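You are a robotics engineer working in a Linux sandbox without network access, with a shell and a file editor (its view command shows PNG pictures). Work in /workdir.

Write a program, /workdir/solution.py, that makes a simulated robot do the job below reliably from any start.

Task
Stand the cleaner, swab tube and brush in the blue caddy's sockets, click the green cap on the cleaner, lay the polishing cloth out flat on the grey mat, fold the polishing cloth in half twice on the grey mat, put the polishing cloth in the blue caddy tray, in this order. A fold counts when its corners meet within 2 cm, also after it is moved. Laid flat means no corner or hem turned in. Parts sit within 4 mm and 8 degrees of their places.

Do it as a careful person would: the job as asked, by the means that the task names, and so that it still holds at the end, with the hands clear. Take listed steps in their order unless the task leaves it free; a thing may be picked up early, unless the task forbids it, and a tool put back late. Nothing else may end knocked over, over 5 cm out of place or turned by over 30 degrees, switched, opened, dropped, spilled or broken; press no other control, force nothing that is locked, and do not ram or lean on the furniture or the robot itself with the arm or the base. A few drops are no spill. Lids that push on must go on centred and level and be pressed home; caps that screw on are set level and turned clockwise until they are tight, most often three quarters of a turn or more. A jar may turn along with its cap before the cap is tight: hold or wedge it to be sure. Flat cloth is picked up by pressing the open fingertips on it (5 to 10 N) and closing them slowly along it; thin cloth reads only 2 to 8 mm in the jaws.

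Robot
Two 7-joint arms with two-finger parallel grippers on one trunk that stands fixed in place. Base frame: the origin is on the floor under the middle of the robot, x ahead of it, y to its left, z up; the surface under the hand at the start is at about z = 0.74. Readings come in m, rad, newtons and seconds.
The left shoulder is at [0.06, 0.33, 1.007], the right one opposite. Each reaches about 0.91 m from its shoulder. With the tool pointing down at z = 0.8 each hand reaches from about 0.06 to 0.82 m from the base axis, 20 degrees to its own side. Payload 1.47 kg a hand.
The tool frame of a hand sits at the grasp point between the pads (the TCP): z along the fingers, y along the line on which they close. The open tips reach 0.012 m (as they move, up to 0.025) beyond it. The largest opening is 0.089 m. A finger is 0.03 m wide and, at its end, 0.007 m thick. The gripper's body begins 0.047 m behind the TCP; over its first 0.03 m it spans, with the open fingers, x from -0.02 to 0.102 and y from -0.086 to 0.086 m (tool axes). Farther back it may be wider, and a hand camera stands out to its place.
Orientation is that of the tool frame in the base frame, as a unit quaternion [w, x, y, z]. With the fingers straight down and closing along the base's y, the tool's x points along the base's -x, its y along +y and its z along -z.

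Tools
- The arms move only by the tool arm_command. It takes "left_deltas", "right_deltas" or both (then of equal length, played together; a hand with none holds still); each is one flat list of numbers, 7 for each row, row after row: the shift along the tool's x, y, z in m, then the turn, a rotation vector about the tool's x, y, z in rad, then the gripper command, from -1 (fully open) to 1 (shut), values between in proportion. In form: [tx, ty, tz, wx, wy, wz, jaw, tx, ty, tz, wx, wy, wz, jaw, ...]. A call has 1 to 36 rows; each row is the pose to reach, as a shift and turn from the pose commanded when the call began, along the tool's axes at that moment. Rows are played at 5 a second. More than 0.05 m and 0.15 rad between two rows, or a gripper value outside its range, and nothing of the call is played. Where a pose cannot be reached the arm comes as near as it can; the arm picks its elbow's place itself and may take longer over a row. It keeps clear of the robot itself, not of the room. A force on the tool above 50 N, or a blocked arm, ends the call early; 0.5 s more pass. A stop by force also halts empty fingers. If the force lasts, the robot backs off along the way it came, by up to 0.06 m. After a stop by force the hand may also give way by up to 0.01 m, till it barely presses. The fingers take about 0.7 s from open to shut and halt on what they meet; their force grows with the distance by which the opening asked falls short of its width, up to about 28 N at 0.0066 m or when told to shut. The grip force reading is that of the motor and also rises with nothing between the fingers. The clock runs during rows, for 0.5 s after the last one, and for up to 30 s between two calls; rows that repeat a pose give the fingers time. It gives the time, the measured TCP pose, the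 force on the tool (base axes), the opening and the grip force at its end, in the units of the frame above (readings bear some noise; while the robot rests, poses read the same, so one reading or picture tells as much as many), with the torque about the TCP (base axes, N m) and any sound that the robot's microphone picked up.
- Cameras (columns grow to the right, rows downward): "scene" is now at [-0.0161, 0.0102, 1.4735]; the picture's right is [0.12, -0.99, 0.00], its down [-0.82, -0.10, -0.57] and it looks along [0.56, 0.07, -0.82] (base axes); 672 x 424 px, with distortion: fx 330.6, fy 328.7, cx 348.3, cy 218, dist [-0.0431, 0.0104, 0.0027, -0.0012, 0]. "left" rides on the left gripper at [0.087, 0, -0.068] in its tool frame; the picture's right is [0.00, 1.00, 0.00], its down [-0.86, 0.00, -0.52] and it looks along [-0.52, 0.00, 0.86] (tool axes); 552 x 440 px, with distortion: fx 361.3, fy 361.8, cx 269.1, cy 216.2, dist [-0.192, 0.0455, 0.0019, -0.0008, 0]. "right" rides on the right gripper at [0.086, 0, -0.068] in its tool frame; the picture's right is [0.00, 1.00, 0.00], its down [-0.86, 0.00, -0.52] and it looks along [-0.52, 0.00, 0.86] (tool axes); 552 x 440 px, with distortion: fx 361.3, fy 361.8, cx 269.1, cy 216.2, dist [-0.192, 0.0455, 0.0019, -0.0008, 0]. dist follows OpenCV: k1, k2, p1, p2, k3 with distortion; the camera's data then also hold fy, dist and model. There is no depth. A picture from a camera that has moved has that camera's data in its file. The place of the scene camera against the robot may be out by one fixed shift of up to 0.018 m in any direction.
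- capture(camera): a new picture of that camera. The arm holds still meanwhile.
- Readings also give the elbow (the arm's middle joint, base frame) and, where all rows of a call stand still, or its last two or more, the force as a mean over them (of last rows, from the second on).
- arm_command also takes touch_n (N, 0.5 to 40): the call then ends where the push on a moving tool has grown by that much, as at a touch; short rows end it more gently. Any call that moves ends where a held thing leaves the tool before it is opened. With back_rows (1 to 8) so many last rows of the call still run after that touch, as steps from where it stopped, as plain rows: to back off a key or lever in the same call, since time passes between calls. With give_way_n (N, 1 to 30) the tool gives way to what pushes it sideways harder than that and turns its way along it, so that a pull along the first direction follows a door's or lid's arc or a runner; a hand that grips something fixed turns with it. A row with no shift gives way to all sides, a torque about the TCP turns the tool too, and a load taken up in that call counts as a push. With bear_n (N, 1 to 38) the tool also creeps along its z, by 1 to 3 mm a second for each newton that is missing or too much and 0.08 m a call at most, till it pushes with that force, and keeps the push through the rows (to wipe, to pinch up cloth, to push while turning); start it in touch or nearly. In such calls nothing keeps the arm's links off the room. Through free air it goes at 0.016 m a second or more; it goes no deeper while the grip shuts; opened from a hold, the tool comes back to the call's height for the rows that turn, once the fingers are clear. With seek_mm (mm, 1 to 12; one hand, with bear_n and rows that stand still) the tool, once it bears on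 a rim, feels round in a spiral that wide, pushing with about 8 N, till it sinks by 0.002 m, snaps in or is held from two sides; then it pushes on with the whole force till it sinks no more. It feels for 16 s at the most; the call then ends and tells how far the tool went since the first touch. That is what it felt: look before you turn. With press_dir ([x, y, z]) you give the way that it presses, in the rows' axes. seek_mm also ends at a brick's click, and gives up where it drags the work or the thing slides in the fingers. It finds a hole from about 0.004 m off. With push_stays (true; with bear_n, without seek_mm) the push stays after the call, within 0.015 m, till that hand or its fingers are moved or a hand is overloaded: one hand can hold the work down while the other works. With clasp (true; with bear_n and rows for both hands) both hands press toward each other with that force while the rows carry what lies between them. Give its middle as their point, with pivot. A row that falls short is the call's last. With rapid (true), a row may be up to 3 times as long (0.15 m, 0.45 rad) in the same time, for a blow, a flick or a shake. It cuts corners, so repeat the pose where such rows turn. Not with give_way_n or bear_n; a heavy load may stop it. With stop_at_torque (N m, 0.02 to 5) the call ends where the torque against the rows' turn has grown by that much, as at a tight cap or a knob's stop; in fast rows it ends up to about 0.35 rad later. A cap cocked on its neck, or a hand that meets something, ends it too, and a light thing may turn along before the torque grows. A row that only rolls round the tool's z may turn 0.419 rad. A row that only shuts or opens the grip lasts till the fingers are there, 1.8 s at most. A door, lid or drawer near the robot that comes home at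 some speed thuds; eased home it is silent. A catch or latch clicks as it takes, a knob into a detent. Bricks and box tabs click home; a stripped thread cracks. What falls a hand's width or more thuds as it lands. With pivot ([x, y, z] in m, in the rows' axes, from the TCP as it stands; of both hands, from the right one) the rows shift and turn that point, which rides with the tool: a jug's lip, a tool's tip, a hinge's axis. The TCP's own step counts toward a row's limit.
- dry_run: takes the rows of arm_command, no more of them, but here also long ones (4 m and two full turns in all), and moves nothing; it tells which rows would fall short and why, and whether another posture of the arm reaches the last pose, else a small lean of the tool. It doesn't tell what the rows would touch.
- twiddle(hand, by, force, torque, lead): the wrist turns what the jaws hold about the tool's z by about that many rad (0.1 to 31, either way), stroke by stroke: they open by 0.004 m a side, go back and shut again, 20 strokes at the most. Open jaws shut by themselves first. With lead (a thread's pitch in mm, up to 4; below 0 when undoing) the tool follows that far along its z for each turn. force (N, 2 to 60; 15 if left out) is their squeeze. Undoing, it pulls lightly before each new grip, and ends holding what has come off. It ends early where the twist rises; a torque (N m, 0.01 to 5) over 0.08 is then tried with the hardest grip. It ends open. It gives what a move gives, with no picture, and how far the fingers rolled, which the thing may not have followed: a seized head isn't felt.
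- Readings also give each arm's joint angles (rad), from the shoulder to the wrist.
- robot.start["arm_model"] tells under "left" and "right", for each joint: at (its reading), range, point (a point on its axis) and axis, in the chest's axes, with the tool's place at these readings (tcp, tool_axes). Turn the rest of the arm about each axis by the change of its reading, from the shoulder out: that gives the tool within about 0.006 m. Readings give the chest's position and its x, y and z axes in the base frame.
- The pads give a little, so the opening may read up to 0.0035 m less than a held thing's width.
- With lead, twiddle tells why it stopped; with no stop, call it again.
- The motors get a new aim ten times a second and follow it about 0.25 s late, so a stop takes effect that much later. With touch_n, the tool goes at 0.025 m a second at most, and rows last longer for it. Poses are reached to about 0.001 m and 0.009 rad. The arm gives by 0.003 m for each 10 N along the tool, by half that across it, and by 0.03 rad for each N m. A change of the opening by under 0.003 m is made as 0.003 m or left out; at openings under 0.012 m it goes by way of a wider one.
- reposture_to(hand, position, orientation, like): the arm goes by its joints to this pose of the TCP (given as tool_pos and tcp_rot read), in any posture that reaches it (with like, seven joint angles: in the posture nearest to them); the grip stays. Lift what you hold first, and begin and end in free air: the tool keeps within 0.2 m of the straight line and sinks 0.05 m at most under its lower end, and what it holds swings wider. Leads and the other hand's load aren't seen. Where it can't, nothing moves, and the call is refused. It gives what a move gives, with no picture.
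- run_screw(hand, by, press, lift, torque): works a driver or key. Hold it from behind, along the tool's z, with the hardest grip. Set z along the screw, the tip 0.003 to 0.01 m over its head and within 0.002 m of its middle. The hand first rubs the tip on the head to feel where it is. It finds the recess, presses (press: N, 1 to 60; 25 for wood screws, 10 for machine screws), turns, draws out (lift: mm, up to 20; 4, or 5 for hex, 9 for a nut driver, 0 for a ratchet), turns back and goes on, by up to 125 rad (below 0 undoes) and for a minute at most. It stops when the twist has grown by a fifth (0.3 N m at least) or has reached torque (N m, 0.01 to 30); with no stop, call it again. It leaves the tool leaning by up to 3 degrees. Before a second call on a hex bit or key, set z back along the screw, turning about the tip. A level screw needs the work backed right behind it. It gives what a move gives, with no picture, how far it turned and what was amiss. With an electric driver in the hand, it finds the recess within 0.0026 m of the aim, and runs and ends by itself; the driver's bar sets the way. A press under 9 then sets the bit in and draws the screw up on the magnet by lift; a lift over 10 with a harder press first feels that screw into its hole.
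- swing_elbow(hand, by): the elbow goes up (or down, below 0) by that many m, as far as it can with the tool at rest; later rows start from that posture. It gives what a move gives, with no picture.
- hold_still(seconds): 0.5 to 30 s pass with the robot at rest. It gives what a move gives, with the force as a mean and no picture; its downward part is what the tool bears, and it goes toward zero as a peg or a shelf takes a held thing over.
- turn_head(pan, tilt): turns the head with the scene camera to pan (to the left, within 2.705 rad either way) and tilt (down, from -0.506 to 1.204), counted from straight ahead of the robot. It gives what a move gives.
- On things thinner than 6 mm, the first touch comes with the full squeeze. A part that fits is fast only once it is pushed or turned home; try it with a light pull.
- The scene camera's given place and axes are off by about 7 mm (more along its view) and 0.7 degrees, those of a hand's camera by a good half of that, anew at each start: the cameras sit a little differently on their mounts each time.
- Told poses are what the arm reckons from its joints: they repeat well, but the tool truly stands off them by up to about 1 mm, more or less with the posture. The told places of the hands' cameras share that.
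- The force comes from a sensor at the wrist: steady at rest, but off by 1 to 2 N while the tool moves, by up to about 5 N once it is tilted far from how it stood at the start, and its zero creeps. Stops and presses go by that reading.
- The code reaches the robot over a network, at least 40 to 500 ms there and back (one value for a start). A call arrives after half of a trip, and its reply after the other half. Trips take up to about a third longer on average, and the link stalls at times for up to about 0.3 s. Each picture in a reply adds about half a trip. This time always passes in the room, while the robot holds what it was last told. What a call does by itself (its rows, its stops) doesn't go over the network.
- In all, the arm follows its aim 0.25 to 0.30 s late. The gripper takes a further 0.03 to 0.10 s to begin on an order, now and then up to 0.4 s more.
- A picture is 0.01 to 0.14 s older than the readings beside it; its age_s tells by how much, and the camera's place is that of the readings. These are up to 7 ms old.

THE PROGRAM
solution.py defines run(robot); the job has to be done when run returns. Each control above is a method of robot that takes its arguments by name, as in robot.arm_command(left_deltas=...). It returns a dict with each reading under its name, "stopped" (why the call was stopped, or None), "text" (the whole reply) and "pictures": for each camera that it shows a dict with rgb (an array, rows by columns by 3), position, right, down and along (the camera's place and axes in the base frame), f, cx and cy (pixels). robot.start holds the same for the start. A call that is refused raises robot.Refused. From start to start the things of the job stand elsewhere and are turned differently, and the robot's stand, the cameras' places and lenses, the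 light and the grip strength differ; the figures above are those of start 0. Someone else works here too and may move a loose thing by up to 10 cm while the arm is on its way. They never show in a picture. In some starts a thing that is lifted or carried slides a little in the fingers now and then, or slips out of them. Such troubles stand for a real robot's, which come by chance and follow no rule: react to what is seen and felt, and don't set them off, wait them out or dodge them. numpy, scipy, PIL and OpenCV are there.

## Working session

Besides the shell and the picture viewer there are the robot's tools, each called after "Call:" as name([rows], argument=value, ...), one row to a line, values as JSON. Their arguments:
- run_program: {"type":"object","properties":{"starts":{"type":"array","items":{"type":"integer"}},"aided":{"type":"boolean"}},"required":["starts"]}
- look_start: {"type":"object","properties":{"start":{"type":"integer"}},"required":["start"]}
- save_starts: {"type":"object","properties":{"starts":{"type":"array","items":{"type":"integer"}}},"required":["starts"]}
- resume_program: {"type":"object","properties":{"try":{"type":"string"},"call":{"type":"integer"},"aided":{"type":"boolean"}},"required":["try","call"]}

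Start 0 reads:
time: 0.0
left_tool_pos: [0.4514, 0.1017, 1.0481]
left_tcp_rot: [0.0, 0.0, 1.0, 0.0]
left_force: [0.0, 0.0, 0.0]
left_torque: [0.0, 0.0, 0.0]
left_grip_width: 0.0888
left_finger_force: 0.1
left_joint angles: [0.482, -0.091, 0.045, 1.908, 0.003, 1.323, -2.616]
left_elbow: [0.082, 0.3161, 1.3041]
right_tool_pos: [0.3965, -0.2376, 1.0688]
right_tcp_rot: [0.0, 0.0, 1.0, 0.001]
right_force: [0.0, 0.0, 0.0]
right_torque: [0.0, 0.0, 0.0]
right_grip_width: 0.0888
right_finger_force: 0.1
right_joint angles: [1.332, -0.686, -0.754, 2.149, -0.447, 1.534, -2.423]
right_elbow: [0.0581, -0.49, 1.2579]
chest position: [-0.0001, 0.0001, 1.0069]
chest axes: [[1.0, 0.0004, 0.0], [-0.0004, 1.0, 0.0], [0.0, 0.0, 1.0]]
head pan, tilt: [0.119, 0.967]
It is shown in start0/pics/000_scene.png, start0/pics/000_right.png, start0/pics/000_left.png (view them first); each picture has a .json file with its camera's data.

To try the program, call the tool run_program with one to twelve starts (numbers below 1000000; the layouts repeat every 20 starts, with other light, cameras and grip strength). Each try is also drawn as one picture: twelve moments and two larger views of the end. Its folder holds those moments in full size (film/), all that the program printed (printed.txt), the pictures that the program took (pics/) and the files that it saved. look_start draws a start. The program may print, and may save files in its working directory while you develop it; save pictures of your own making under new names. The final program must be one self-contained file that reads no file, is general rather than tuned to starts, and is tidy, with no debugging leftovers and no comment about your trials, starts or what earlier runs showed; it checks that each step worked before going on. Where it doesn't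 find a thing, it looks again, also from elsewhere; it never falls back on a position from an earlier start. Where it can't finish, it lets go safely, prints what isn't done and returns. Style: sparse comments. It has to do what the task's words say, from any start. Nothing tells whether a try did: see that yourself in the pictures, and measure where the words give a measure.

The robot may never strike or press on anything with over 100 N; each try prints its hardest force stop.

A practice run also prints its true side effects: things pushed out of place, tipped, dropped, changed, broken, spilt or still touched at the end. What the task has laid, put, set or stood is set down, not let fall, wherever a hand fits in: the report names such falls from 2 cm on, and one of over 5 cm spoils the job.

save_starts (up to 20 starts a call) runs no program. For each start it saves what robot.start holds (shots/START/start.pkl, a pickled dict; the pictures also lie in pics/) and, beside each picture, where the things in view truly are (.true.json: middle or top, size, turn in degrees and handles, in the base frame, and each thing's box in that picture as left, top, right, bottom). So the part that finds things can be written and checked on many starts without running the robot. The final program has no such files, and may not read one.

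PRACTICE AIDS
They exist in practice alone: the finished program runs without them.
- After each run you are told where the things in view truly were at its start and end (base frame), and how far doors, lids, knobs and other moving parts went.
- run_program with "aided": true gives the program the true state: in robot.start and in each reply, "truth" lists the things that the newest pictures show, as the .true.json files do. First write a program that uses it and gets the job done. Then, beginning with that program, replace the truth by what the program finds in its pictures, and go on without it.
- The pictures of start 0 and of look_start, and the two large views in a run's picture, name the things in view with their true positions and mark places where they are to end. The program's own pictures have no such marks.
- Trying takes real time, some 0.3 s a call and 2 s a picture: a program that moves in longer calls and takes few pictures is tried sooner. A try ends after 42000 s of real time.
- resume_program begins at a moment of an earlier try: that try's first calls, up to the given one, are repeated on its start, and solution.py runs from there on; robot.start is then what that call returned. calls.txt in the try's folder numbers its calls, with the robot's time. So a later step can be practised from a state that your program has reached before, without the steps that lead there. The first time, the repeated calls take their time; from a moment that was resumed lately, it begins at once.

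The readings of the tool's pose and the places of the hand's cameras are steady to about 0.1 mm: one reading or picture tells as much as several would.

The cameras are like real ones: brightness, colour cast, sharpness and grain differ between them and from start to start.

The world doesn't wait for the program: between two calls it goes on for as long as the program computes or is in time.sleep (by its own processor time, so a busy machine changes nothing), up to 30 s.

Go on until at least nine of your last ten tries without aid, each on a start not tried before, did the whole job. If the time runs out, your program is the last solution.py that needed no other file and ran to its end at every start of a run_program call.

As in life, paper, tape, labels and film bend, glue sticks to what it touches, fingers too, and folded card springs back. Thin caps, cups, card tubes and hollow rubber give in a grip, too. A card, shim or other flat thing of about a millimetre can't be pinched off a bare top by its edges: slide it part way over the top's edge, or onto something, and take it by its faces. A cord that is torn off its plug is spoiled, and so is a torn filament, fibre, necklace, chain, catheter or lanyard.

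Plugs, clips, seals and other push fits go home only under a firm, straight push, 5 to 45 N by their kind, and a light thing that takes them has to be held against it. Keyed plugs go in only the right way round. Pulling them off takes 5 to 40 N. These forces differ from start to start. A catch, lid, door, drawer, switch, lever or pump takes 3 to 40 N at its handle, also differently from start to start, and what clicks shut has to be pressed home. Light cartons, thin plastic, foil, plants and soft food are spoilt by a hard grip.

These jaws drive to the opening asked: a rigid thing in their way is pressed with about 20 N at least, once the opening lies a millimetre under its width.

```bash
cd /workdir; ls -laR . | head -50; cat start0/pics/*.json; nproc; free -g; python3 -V; pip list 2>/dev/null
```

```text
.:
total 16
drwxr-xr-x  4 agent agent 4096 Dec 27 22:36 .
drwxr-xr-x 22 root  root  4096 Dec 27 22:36 ..
drwxr-xr-x  2 agent agent 4096 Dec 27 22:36 pics
drwxr-xr-x  3 agent agent 4096 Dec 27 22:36 start0

./pics:
total 8
drwxr-xr-x 2 agent agent 4096 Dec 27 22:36 .
drwxr-xr-x 4 agent agent 4096 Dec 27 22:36 ..

./start0:
total 12
drwxr-xr-x 3 agent agent 4096 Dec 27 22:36 .
drwxr-xr-x 4 agent agent 4096 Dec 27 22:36 ..
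drwxr-xr-x 2 agent agent 4096 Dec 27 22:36 pics

./start0/pics:
total 1092
drwxr-xr-x 2 agent agent   4096 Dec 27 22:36 .
drwxr-xr-x 3 agent agent   4096 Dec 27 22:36 ..
-rw-r--r-- 1 agent agent    274 Jan  1  1970 000_left.json
-rw-r--r-- 1 agent agent 356398 Jan  1  1970 000_left.png
-rw-r--r-- 1 agent agent    272 Jan  1  1970 000_right.json
-rw-r--r-- 1 agent agent 308154 Jan  1  1970 000_right.png
-rw-r--r-- 1 agent agent    278 Jan  1  1970 000_scene.json
-rw-r--r-- 1 agent agent 424137 Jan  1  1970 000_scene.png
{"position": [0.3642, 0.1018, 1.1157], "right": [-0.0006, 1.0, -0.0002], "down": [0.8555, 0.0006, 0.5179], "along": [0.5179, 0.0001, -0.8555], "f": 361.3, "cx": 269.1, "cy": 216.2, "fy": 361.8, "dist": [-0.192, 0.0455, 0.0019, -0.0008, 0], "model": "radial", "age_s": 0.037}{"position": [0.3091, -0.2375, 1.1369], "right": [-0.0017, 1.0, 0.002], "down": [0.8562, 0.0005, 0.5166], "along": [0.5166, 0.0025, -0.8562], "f": 361.3, "cx": 269.1, "cy": 216.2, "fy": 361.8, "dist": [-0.192, 0.0455, 0.0019, -0.0008, 0], "model": "radial", "age_s": 0.02}{"position": [-0.0161, 0.0102, 1.4735], "right": [0.1186, -0.9929, 0.0], "down": [-0.8176, -0.0976, -0.5674], "along": [0.5634, 0.0673, -0.8234], "f": 330.6, "cx": 348.3, "cy": 218.0, "fy": 328.7, "dist": [-0.0431, 0.0104, 0.0027, -0.0012, 0], "model": "radial", "age_s": 0.027}2
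               total        used        free      shared  buff/cache   available
Mem:               3           0           3           0           0           3
Swap:              0           0           0
Python 3.13.15
```

View /workdir/start0/pics/000_scene.png

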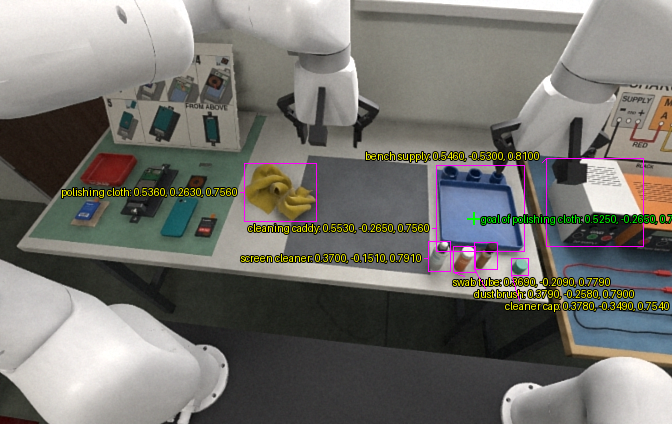

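View /workdir/start0/pics/000_right.png

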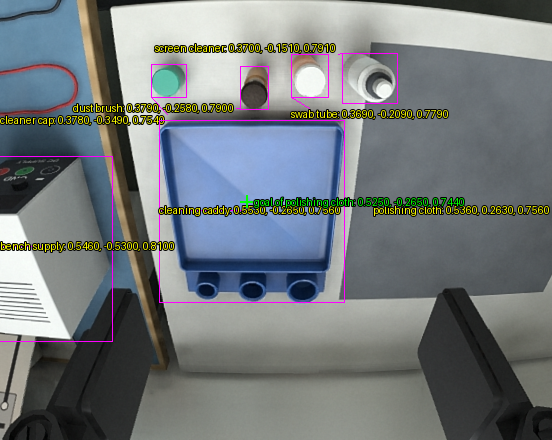

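View /workdir/start0/pics/000_left.png

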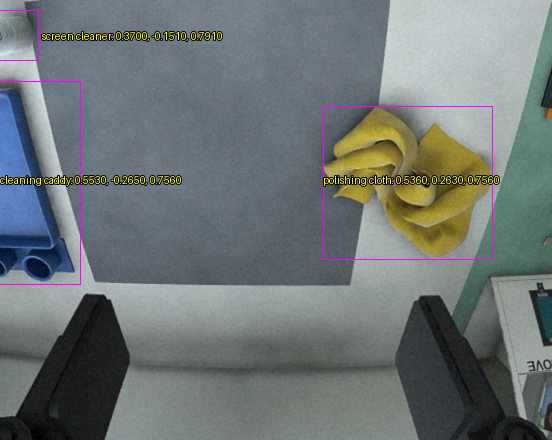

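Call:
save_starts(starts=[0,1,2,3,4,5,6,7,8,9,10,11,12,13,14,15,16,17,18,19])

```text
shots/0: start.pkl, pics/000_scene.true.json, pics/000_right.true.json, pics/000_left.true.json
shots/1: start.pkl, pics/000_scene.true.json, pics/000_right.true.json, pics/000_left.true.json
shots/2: start.pkl, pics/000_scene.true.json, pics/000_right.true.json, pics/000_left.true.json
shots/3: start.pkl, pics/000_scene.true.json, pics/000_right.true.json, pics/000_left.true.json
shots/4: start.pkl, pics/000_scene.true.json, pics/000_right.true.json, pics/000_left.true.json
shots/5: start.pkl, pics/000_scene.true.json, pics/000_right.true.json, pics/000_left.true.json
shots/6: start.pkl, pics/000_scene.true.json, pics/000_right.true.json, pics/000_left.true.json
shots/7: start.pkl, pics/000_scene.true.json, pics/000_right.true.json, pics/000_left.true.json
shots/8: start.pkl, pics/000_scene.true.json, pics/000_right.true.json, pics/000_left.true.json
shots/9: start.pkl, pics/000_scene.true.json, pics/000_right.true.json, pics/000_left.true.json
shots/10: start.pkl, pics/000_scene.true.json, pics/000_right.true.json, pics/000_left.true.json
shots/11: start.pkl, pics/000_scene.true.json, pics/000_right.true.json, pics/000_left.true.json
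shots/12: start.pkl, pics/000_scene.true.json, pics/000_right.true.json, pics/000_left.true.json
shots/13: start.pkl, pics/000_scene.true.json, pics/000_right.true.json, pics/000_left.true.json
shots/14: start.pkl, pics/000_scene.true.json, pics/000_right.true.json, pics/000_left.true.json
shots/15: start.pkl, pics/000_scene.true.json, pics/000_right.true.json, pics/000_left.true.json
shots/16: start.pkl, pics/000_scene.true.json, pics/000_right.true.json, pics/000_left.true.json
shots/17: start.pkl, pics/000_scene.true.json, pics/000_right.true.json, pics/000_left.true.json
shots/18: start.pkl, pics/000_scene.true.json, pics/000_right.true.json, pics/000_left.true.json
shots/19: start.pkl, pics/000_scene.true.json, pics/000_right.true.json, pics/000_left.true.json
```

```bash
cd /workdir; python3 -c "
import numpy, scipy, cv2, PIL; print(numpy.__version__, scipy.__version__, cv2.__version__, PIL.__version__)
import pkgutil; print(sorted(m.name for m in pkgutil.iter_modules() if not m.name.startswith('_'))[:400])
"; which gcc g++ cc
```

```text
2.3.5 1.16.1 4.12.0 12.3.0
['OpenGL', 'PIL', 'abc', 'absl', 'antigravity', 'argparse', 'array', 'ast', 'asyncio', 'base64', 'bdb', 'binascii', 'bisect', 'bz2', 'cProfile', 'calendar', 'cmath', 'cmd', 'code', 'codecs', 'codeop', 'collections', 'colorsys', 'compileall', 'concurrent', 'configparser', 'contextlib', 'contextvars', 'copy', 'copyreg', 'csv', 'ctypes', 'curses', 'cv2', 'dataclasses', 'datetime', 'dbm', 'decimal', 'difflib', 'dis', 'doctest', 'email', 'encodings', 'ensurepip', 'enum', 'etils', 'fcntl', 'filecmp', 'fileinput', 'fnmatch', 'fractions', 'fsspec', 'ftplib', 'functools', 'genericpath', 'getopt', 'getpass', 'gettext', 'glfw', 'glob', 'graphlib', 'grp', 'gzip', 'hashlib', 'heapq', 'hmac', 'html', 'http', 'idlelib',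 'imaplib', 'importlib', 'importlib_resources', 'inspect', 'io', 'ipaddress', 'json', 'keyword', 'linecache', 'locale', 'logging', 'lzma', 'mailbox', 'math', 'mimetypes', 'mmap', 'modulefinder', 'mujoco', 'multiprocessing', 'netrc', 'ntpath', 'nturl2path', 'numbers', 'numpy', 'opcode', 'operator', 'optparse', 'os', 'pathlib', 'pdb', 'pickle', 'pickletools', 'pkgutil', 'platform', 'plistlib', 'poplib', 'posixpath', 'pprint', 'profile', 'pstats', 'pty', 'py_compile', 'pyclbr', 'pydoc', 'pydoc_data', 'pyexpat', 'queue', 'quopri', 'random', 're', 'readline', 'reprlib', 'resource', 'rlcompleter', 'robot_link', 'runpy', 'sched', 'scipy', 'secrets', 'select', 'selectors', 'shelve', 'shlex', 'shutil', 'signal', 'site', 'smtplib', 'socket', 'socketserver', 'sqlite3', 'sre_compile', 'sre_constants', 'sre_parse', 'ssl', 'stat', 'statistics', 'string', 'stringprep', 'struct', 'subprocess', 'symtable', 'sysconfig', 'syslog', 'tabnanny', 'tarfile', 'tempfile', 'termios', 'test', 'textwrap', 'this', 'threading', 'timeit', 'tkinter', 'token', 'tokenize', 'tomllib', 'trace', 'traceback', 'tracemalloc', 'tty', 'turtle', 'turtledemo', 'types', 'typing', 'typing_extensions', 'unicodedata', 'unittest', 'urllib', 'uuid', 'venv', 'warnings', 'wave', 'weakref', 'webbrowser', 'wsgiref', 'xml', 'xmlrpc', 'xxlimited', 'xxlimited_35', 'xxsubtype', 'zipapp', 'zipfile', 'zipimport', 'zipp', 'zlib', 'zoneinfo']which: no gcc in (/usr/local/sbin:/usr/local/bin:/usr/sbin:/usr/bin:/sbin:/bin)
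which: no g++ in (/usr/local/sbin:/usr/local/bin:/usr/sbin:/usr/bin:/sbin:/bin)
which: no cc in (/usr/local/sbin:/usr/local/bin:/usr/sbin:/usr/bin:/sbin:/bin)
```

```bash
cd /workdir; python3 -c "
import pickle, json
s=pickle.load(open('shots/0/start.pkl','rb'))
for k,v in s.items():
    if k=='pictures':
        for c,p in v.items(): print(c,{a:(b if a!='rgb' else b.shape) for a,b in p.items()})
    else: print(k,':',v)
for c in ['scene','right','left']: print(open('shots/0/pics/000_%s.true.json'%c).read())
"
```

```text
stopped : None
text : time: 0.0
left_tool_pos: [0.4514, 0.1017, 1.0481]
left_tcp_rot: [0.0, 0.0, 1.0, 0.0]
left_force: [0.0, 0.0, 0.0]
left_torque: [0.0, 0.0, 0.0]
left_grip_width: 0.0888
left_finger_force: 0.1
left_joint angles: [0.482, -0.091, 0.045, 1.908, 0.003, 1.323, -2.616]
left_elbow: [0.082, 0.3161, 1.3041]
right_tool_pos: [0.3965, -0.2376, 1.0688]
right_tcp_rot: [0.0, 0.0, 1.0, 0.001]
right_force: [0.0, 0.0, 0.0]
right_torque: [0.0, 0.0, 0.0]
right_grip_width: 0.0888
right_finger_force: 0.1
right_joint angles: [1.332, -0.686, -0.754, 2.149, -0.447, 1.534, -2.423]
right_elbow: [0.0581, -0.49, 1.2579]
chest position: [-0.0001, 0.0001, 1.0069]
chest axes: [[1.0, 0.0004, 0.0], [-0.0004, 1.0, 0.0], [0.0, 0.0, 1.0]]
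head pan, tilt: [0.119, 0.967]
time : 0.0
left_tool_pos : [0.4514, 0.1017, 1.0481]
left_tcp_rot : [0.0, 0.0, 1.0, 0.0]
left_force : [0.0, 0.0, 0.0]
left_torque : [0.0, 0.0, 0.0]
left_grip_width : 0.0888
left_finger_force : 0.1
left_joint angles : [0.482, -0.091, 0.045, 1.908, 0.003, 1.323, -2.616]
left_elbow : [0.082, 0.3161, 1.3041]
right_tool_pos : [0.3965, -0.2376, 1.0688]
right_tcp_rot : [0.0, 0.0, 1.0, 0.001]
right_force : [0.0, 0.0, 0.0]
right_torque : [0.0, 0.0, 0.0]
right_grip_width : 0.0888
right_finger_force : 0.1
right_joint angles : [1.332, -0.686, -0.754, 2.149, -0.447, 1.534, -2.423]
right_elbow : [0.0581, -0.49, 1.2579]
chest position : [-0.0001, 0.0001, 1.0069]
chest axes : [[1.0, 0.0004, 0.0], [-0.0004, 1.0, 0.0], [0.0, 0.0, 1.0]]
head pan, tilt : [0.119, 0.967]
scene {'position': array([-0.0161,  0.0102,  1.4735]), 'right': array([ 0.1186, -0.9929,  0.    ]), 'down': array([-0.8176, -0.0976, -0.5674]), 'along': array([ 0.5634,  0.0673, -0.8234]), 'f': 330.6, 'cx': 348.3, 'cy': 218.0, 'fy': 328.7, 'dist': array([-0.0431,  0.0104,  0.0027, -0.0012,  0.    ]), 'model': 'radial', 'age_s': 0.027, 'rgb': (424, 672, 3)}
right {'position': array([ 0.3091, -0.2375,  1.1369]), 'right': array([-0.0017,  1.    ,  0.002 ]), 'down': array([8.562e-01, 5.000e-04, 5.166e-01]), 'along': array([ 0.5166,  0.0025, -0.8562]), 'f': 361.3, 'cx': 269.1, 'cy': 216.2, 'fy': 361.8, 'dist': array([-0.192 ,  0.0455,  0.0019, -0.0008,  0.    ]), 'model': 'radial', 'age_s': 0.02, 'rgb': (440, 552, 3)}
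left {'position': array([0.3642, 0.1018, 1.1157]), 'right': array([-6.e-04,  1.e+00, -2.e-04]), 'down': array([8.555e-01, 6.000e-04, 5.179e-01]), 'along': array([ 5.179e-01,  1.000e-04, -8.555e-01]), 'f': 361.3, 'cx': 269.1, 'cy': 216.2, 'fy': 361.8, 'dist': array([-0.192 ,  0.0455,  0.0019, -0.0008,  0.    ]), 'model': 'radial', 'age_s': 0.037, 'rgb': (440, 552, 3)}
arm_model : {'left': {'at': [0.48136, -0.09006, 0.04503, 1.90799, 0.00384, 1.32296, -2.61695], 'range': [[-3.05433, 3.05433], [-2.02458, 2.05949], [-3.05433, 3.05433], [-0.05236, 3.15905], [-3.05433, 3.05433], [-1.65806, 3.10669], [-3.05433, 3.05433]], 'point': [[0.06, 0.33, 0.0], [0.06, 0.33, 0.0], [0.0366, 0.3422, 0.2918], [0.0818, 0.3159, 0.2965], [0.3854, 0.1397, 0.2879], [0.3854, 0.1397, 0.2879], [0.4513, 0.1015, 0.1909]], 'axis': [[0.0, 0.0, -1.0], [0.4629, 0.8864, 0.0], [0.0797, -0.0416, -0.9959], [0.5022, 0.8647, 0.004], [-0.839, 0.4861, 0.2447], [0.5014, 0.8652, 0.0003], [-0.0007, 0.0001, 1.0]], 'slides': [False, False, False, False, False, False, False], 'tcp': [0.4514, 0.1015, 0.0411], 'tool_axes': [[-1.0, 0.0005, -0.0007], [0.0006, 1.0, -0.0001], [0.0007, -0.0001, -1.0]]}, 'right': {'at': [1.33151, -0.68626, -0.75416, 2.1478, -0.44715, 1.53502, -2.42217], 'range': [[-3.05433, 3.05433], [-2.02458, 2.05949], [-3.05433, 3.05433], [-0.05236, 3.15905], [-3.05433, 3.05433], [-1.65806, 3.10669], [-3.05433, 3.05433]], 'point': [[0.06, -0.33, 0.0], [0.06, -0.33, 0.0], [0.016, -0.5104, 0.2267], [0.0579, -0.4901, 0.2509], [0.3393, -0.2881, 0.3087], [0.3393, -0.2881, 0.3087], [0.3964, -0.2379, 0.2118]], 'axis': [[0.0, 0.0, 1.0], [-0.9715, 0.2371, 0.0], [-0.1502, -0.6156, 0.7736], [-0.5825, 0.6874, 0.4338], [0.7514, 0.6589, -0.035], [-0.6592, 0.752, 0.0018], [-0.0006, 0.002, -1.0]], 'slides': [False, False, False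, False, False, False, False], 'tcp': [0.3963, -0.2376, 0.062], 'tool_axes': [[-1.0, -0.0003, 0.0006], [-0.0003, 1.0, 0.002], [-0.0006, 0.002, -1.0]]}}
{"time_s": 0.0, "things": [{"name": "screen cleaner", "centre": [0.37, -0.151, 0.791], "size": [0.034, 0.034, 0.102], "yaw": -142.0, "tilt": 0, "foot_top_z": [0.74, 0.842], "box": [428, 241, 450, 271]}, {"name": "swab tube", "centre": [0.369, -0.209, 0.779], "size": [0.028, 0.028, 0.078], "yaw": -95.0, "tilt": 0, "foot_top_z": [0.74, 0.818], "box": [453, 246, 475, 272]}, {"name": "dust brush", "centre": [0.379, -0.258, 0.79], "size": [0.023, 0.023, 0.1], "yaw": -109.0, "tilt": 0, "foot_top_z": [0.74, 0.84], "box": [474, 242, 497, 269]}, {"name": "cleaner cap", "centre": [0.378, -0.349, 0.754], "size": [0.029, 0.029, 0.029], "yaw": -97.0, "tilt": 0, "foot_top_z": [0.74, 0.769], "box": [511, 258, 528, 275]}, {"name": "polishing cloth", "centre": [0.536, 0.263, 0.756], "corners": [[0.454, 0.215, 0.745], [0.521, 0.166, 0.746], [0.641, 0.323, 0.753], [0.534, 0.364, 0.761]], "top_z": 0.797, "own_corners": [[0.495, 0.224, 0.741], [0.555, 0.179, 0.755], [0.592, 0.328, 0.743], [0.468, 0.287, 0.741]], "lies_open": 0.27, "box": [244, 163, 316, 221]}, {"name": "grey mat", "top": [0.52, 0.04, 0.74], "size": [0.36, 0.36], "yaw": -90.0}, {"name": "blue caddy tray", "top": [0.525, -0.265, 0.744], "size": [0.194, 0.194], "yaw": -90.0}, {"name": "cleaning caddy", "centre": [0.553, -0.265, 0.756], "size": [0.2, 0.256, 0.032], "yaw": -90.0, "tilt": 0, "foot_top_z": [0.74, 0.772], "box": [436, 165, 524, 251]}, {"name": "bench supply", "centre": [0.546, -0.53, 0.81], "size": [0.11, 0.179, 0.14], "yaw": -90.0, "tilt": 0, "foot_top_z": [0.74, 0.88], "box": [546, 158, 643, 246]}]}
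{"time_s": 0.0, "things": [{"name": "screen cleaner", "centre": [0.37, -0.151, 0.791], "size": [0.034, 0.034, 0.102], "yaw": -142.0, "tilt": 0, "foot_top_z": [0.74, 0.842], "box": [342, 53, 397, 103]}, {"name": "swab tube", "centre": [0.369, -0.209, 0.779], "size": [0.028, 0.028, 0.078], "yaw": -95.0, "tilt": 0, "foot_top_z": [0.74, 0.818], "box": [291, 54, 328, 97]}, {"name": "dust brush", "centre": [0.379, -0.258, 0.79], "size": [0.023, 0.023, 0.1], "yaw": -109.0, "tilt": 0, "foot_top_z": [0.74, 0.84], "box": [240, 66, 268, 109]}, {"name": "cleaner cap", "centre": [0.378, -0.349, 0.754], "size": [0.029, 0.029, 0.029], "yaw": -97.0, "tilt": 0, "foot_top_z": [0.74, 0.769], "box": [151, 64, 186, 97]}, {"name": "polishing cloth", "centre": [0.536, 0.263, 0.756], "corners": [[0.454, 0.215, 0.745], [0.521, 0.166, 0.746], [0.641, 0.323, 0.753], [0.534, 0.364, 0.761]], "top_z": 0.797, "own_corners": [[0.495, 0.224, 0.741], [0.555, 0.179, 0.755], [0.592, 0.328, 0.743], [0.468, 0.287, 0.741]], "lies_open": 0.27, "box": [562, 197, 570, 225]}, {"name": "grey mat", "top": [0.52, 0.04, 0.74], "size": [0.36, 0.36], "yaw": -90.0}, {"name": "blue caddy tray", "top": [0.525, -0.265, 0.744], "size": [0.194, 0.194], "yaw": -90.0}, {"name": "cleaning caddy", "centre": [0.553, -0.265, 0.756], "size": [0.2, 0.256, 0.032], "yaw": -90.0, "tilt": 0, "foot_top_z": [0.74, 0.772], "box": [159, 120, 344, 302]}, {"name": "bench supply", "centre": [0.546, -0.53, 0.81], "size": [0.11, 0.179, 0.14], "yaw": -90.0, "tilt": 0, "foot_top_z": [0.74, 0.88], "box": [-32, 156, 112, 341]}]}
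{"time_s": 0.0, "things": [{"name": "screen cleaner", "centre": [0.37, -0.151, 0.791], "size": [0.034, 0.034, 0.102], "yaw": -142.0, "tilt": 0, "foot_top_z": [0.74, 0.842], "box": [-24, 10, 38, 60]}, {"name": "swab tube", "centre": [0.369, -0.209, 0.779], "size": [0.028, 0.028, 0.078], "yaw": -95.0, "tilt": 0, "foot_top_z": [0.74, 0.818]}, {"name": "dust brush", "centre": [0.379, -0.258, 0.79], "size": [0.023, 0.023, 0.1], "yaw": -109.0, "tilt": 0, "foot_top_z": [0.74, 0.84]}, {"name": "cleaner cap", "centre": [0.378, -0.349, 0.754], "size": [0.029, 0.029, 0.029], "yaw": -97.0, "tilt": 0, "foot_top_z": [0.74, 0.769]}, {"name": "polishing cloth", "centre": [0.536, 0.263, 0.756], "corners": [[0.454, 0.215, 0.745], [0.521, 0.166, 0.746], [0.641, 0.323, 0.753], [0.534, 0.364, 0.761]], "top_z": 0.797, "own_corners": [[0.495, 0.224, 0.741], [0.555, 0.179, 0.755], [0.592, 0.328, 0.743], [0.468, 0.287, 0.741]], "lies_open": 0.27, "box": [323, 106, 492, 259]}, {"name": "grey mat", "top": [0.52, 0.04, 0.74], "size": [0.36, 0.36], "yaw": -90.0}, {"name": "blue caddy tray", "top": [0.525, -0.265, 0.744], "size": [0.194, 0.194], "yaw": -90.0}, {"name": "cleaning caddy", "centre": [0.553, -0.265, 0.756], "size": [0.2, 0.256, 0.032], "yaw": -90.0, "tilt": 0, "foot_top_z": [0.74, 0.772], "box": [-32, 81, 80, 284]}, {"name": "bench supply", "centre": [0.546, -0.53, 0.81], "size": [0.11, 0.179, 0.14], "yaw": -90.0, "tilt": 0, "foot_top_z": [0.74, 0.88]}]}
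```

```bash
cd /workdir; mkdir -p tmp; python3 -c "
import pickle, cv2, numpy as np
for c in ['scene','right','left']:
  for part in range(2):
    ims=[]
    for i in range(part*10,part*10+10):
        s=pickle.load(open(f'shots/{i}/start.pkl','rb'))
        im=s['pictures'][c]['rgb'][:,:,::-1].copy()
        cv2.putText(im,str(i),(10,30),0,1,(0,0,255),2)
        ims.append(im)
    while len(ims)<12: ims.append(ims[0]*0)
    M=np.vstack([np.hstack(ims[r*3:r*3+3]) for r in range(4)])
    cv2.imwrite(f'tmp/{c}{part}.png',M)
"
```

```text
(no output)
```

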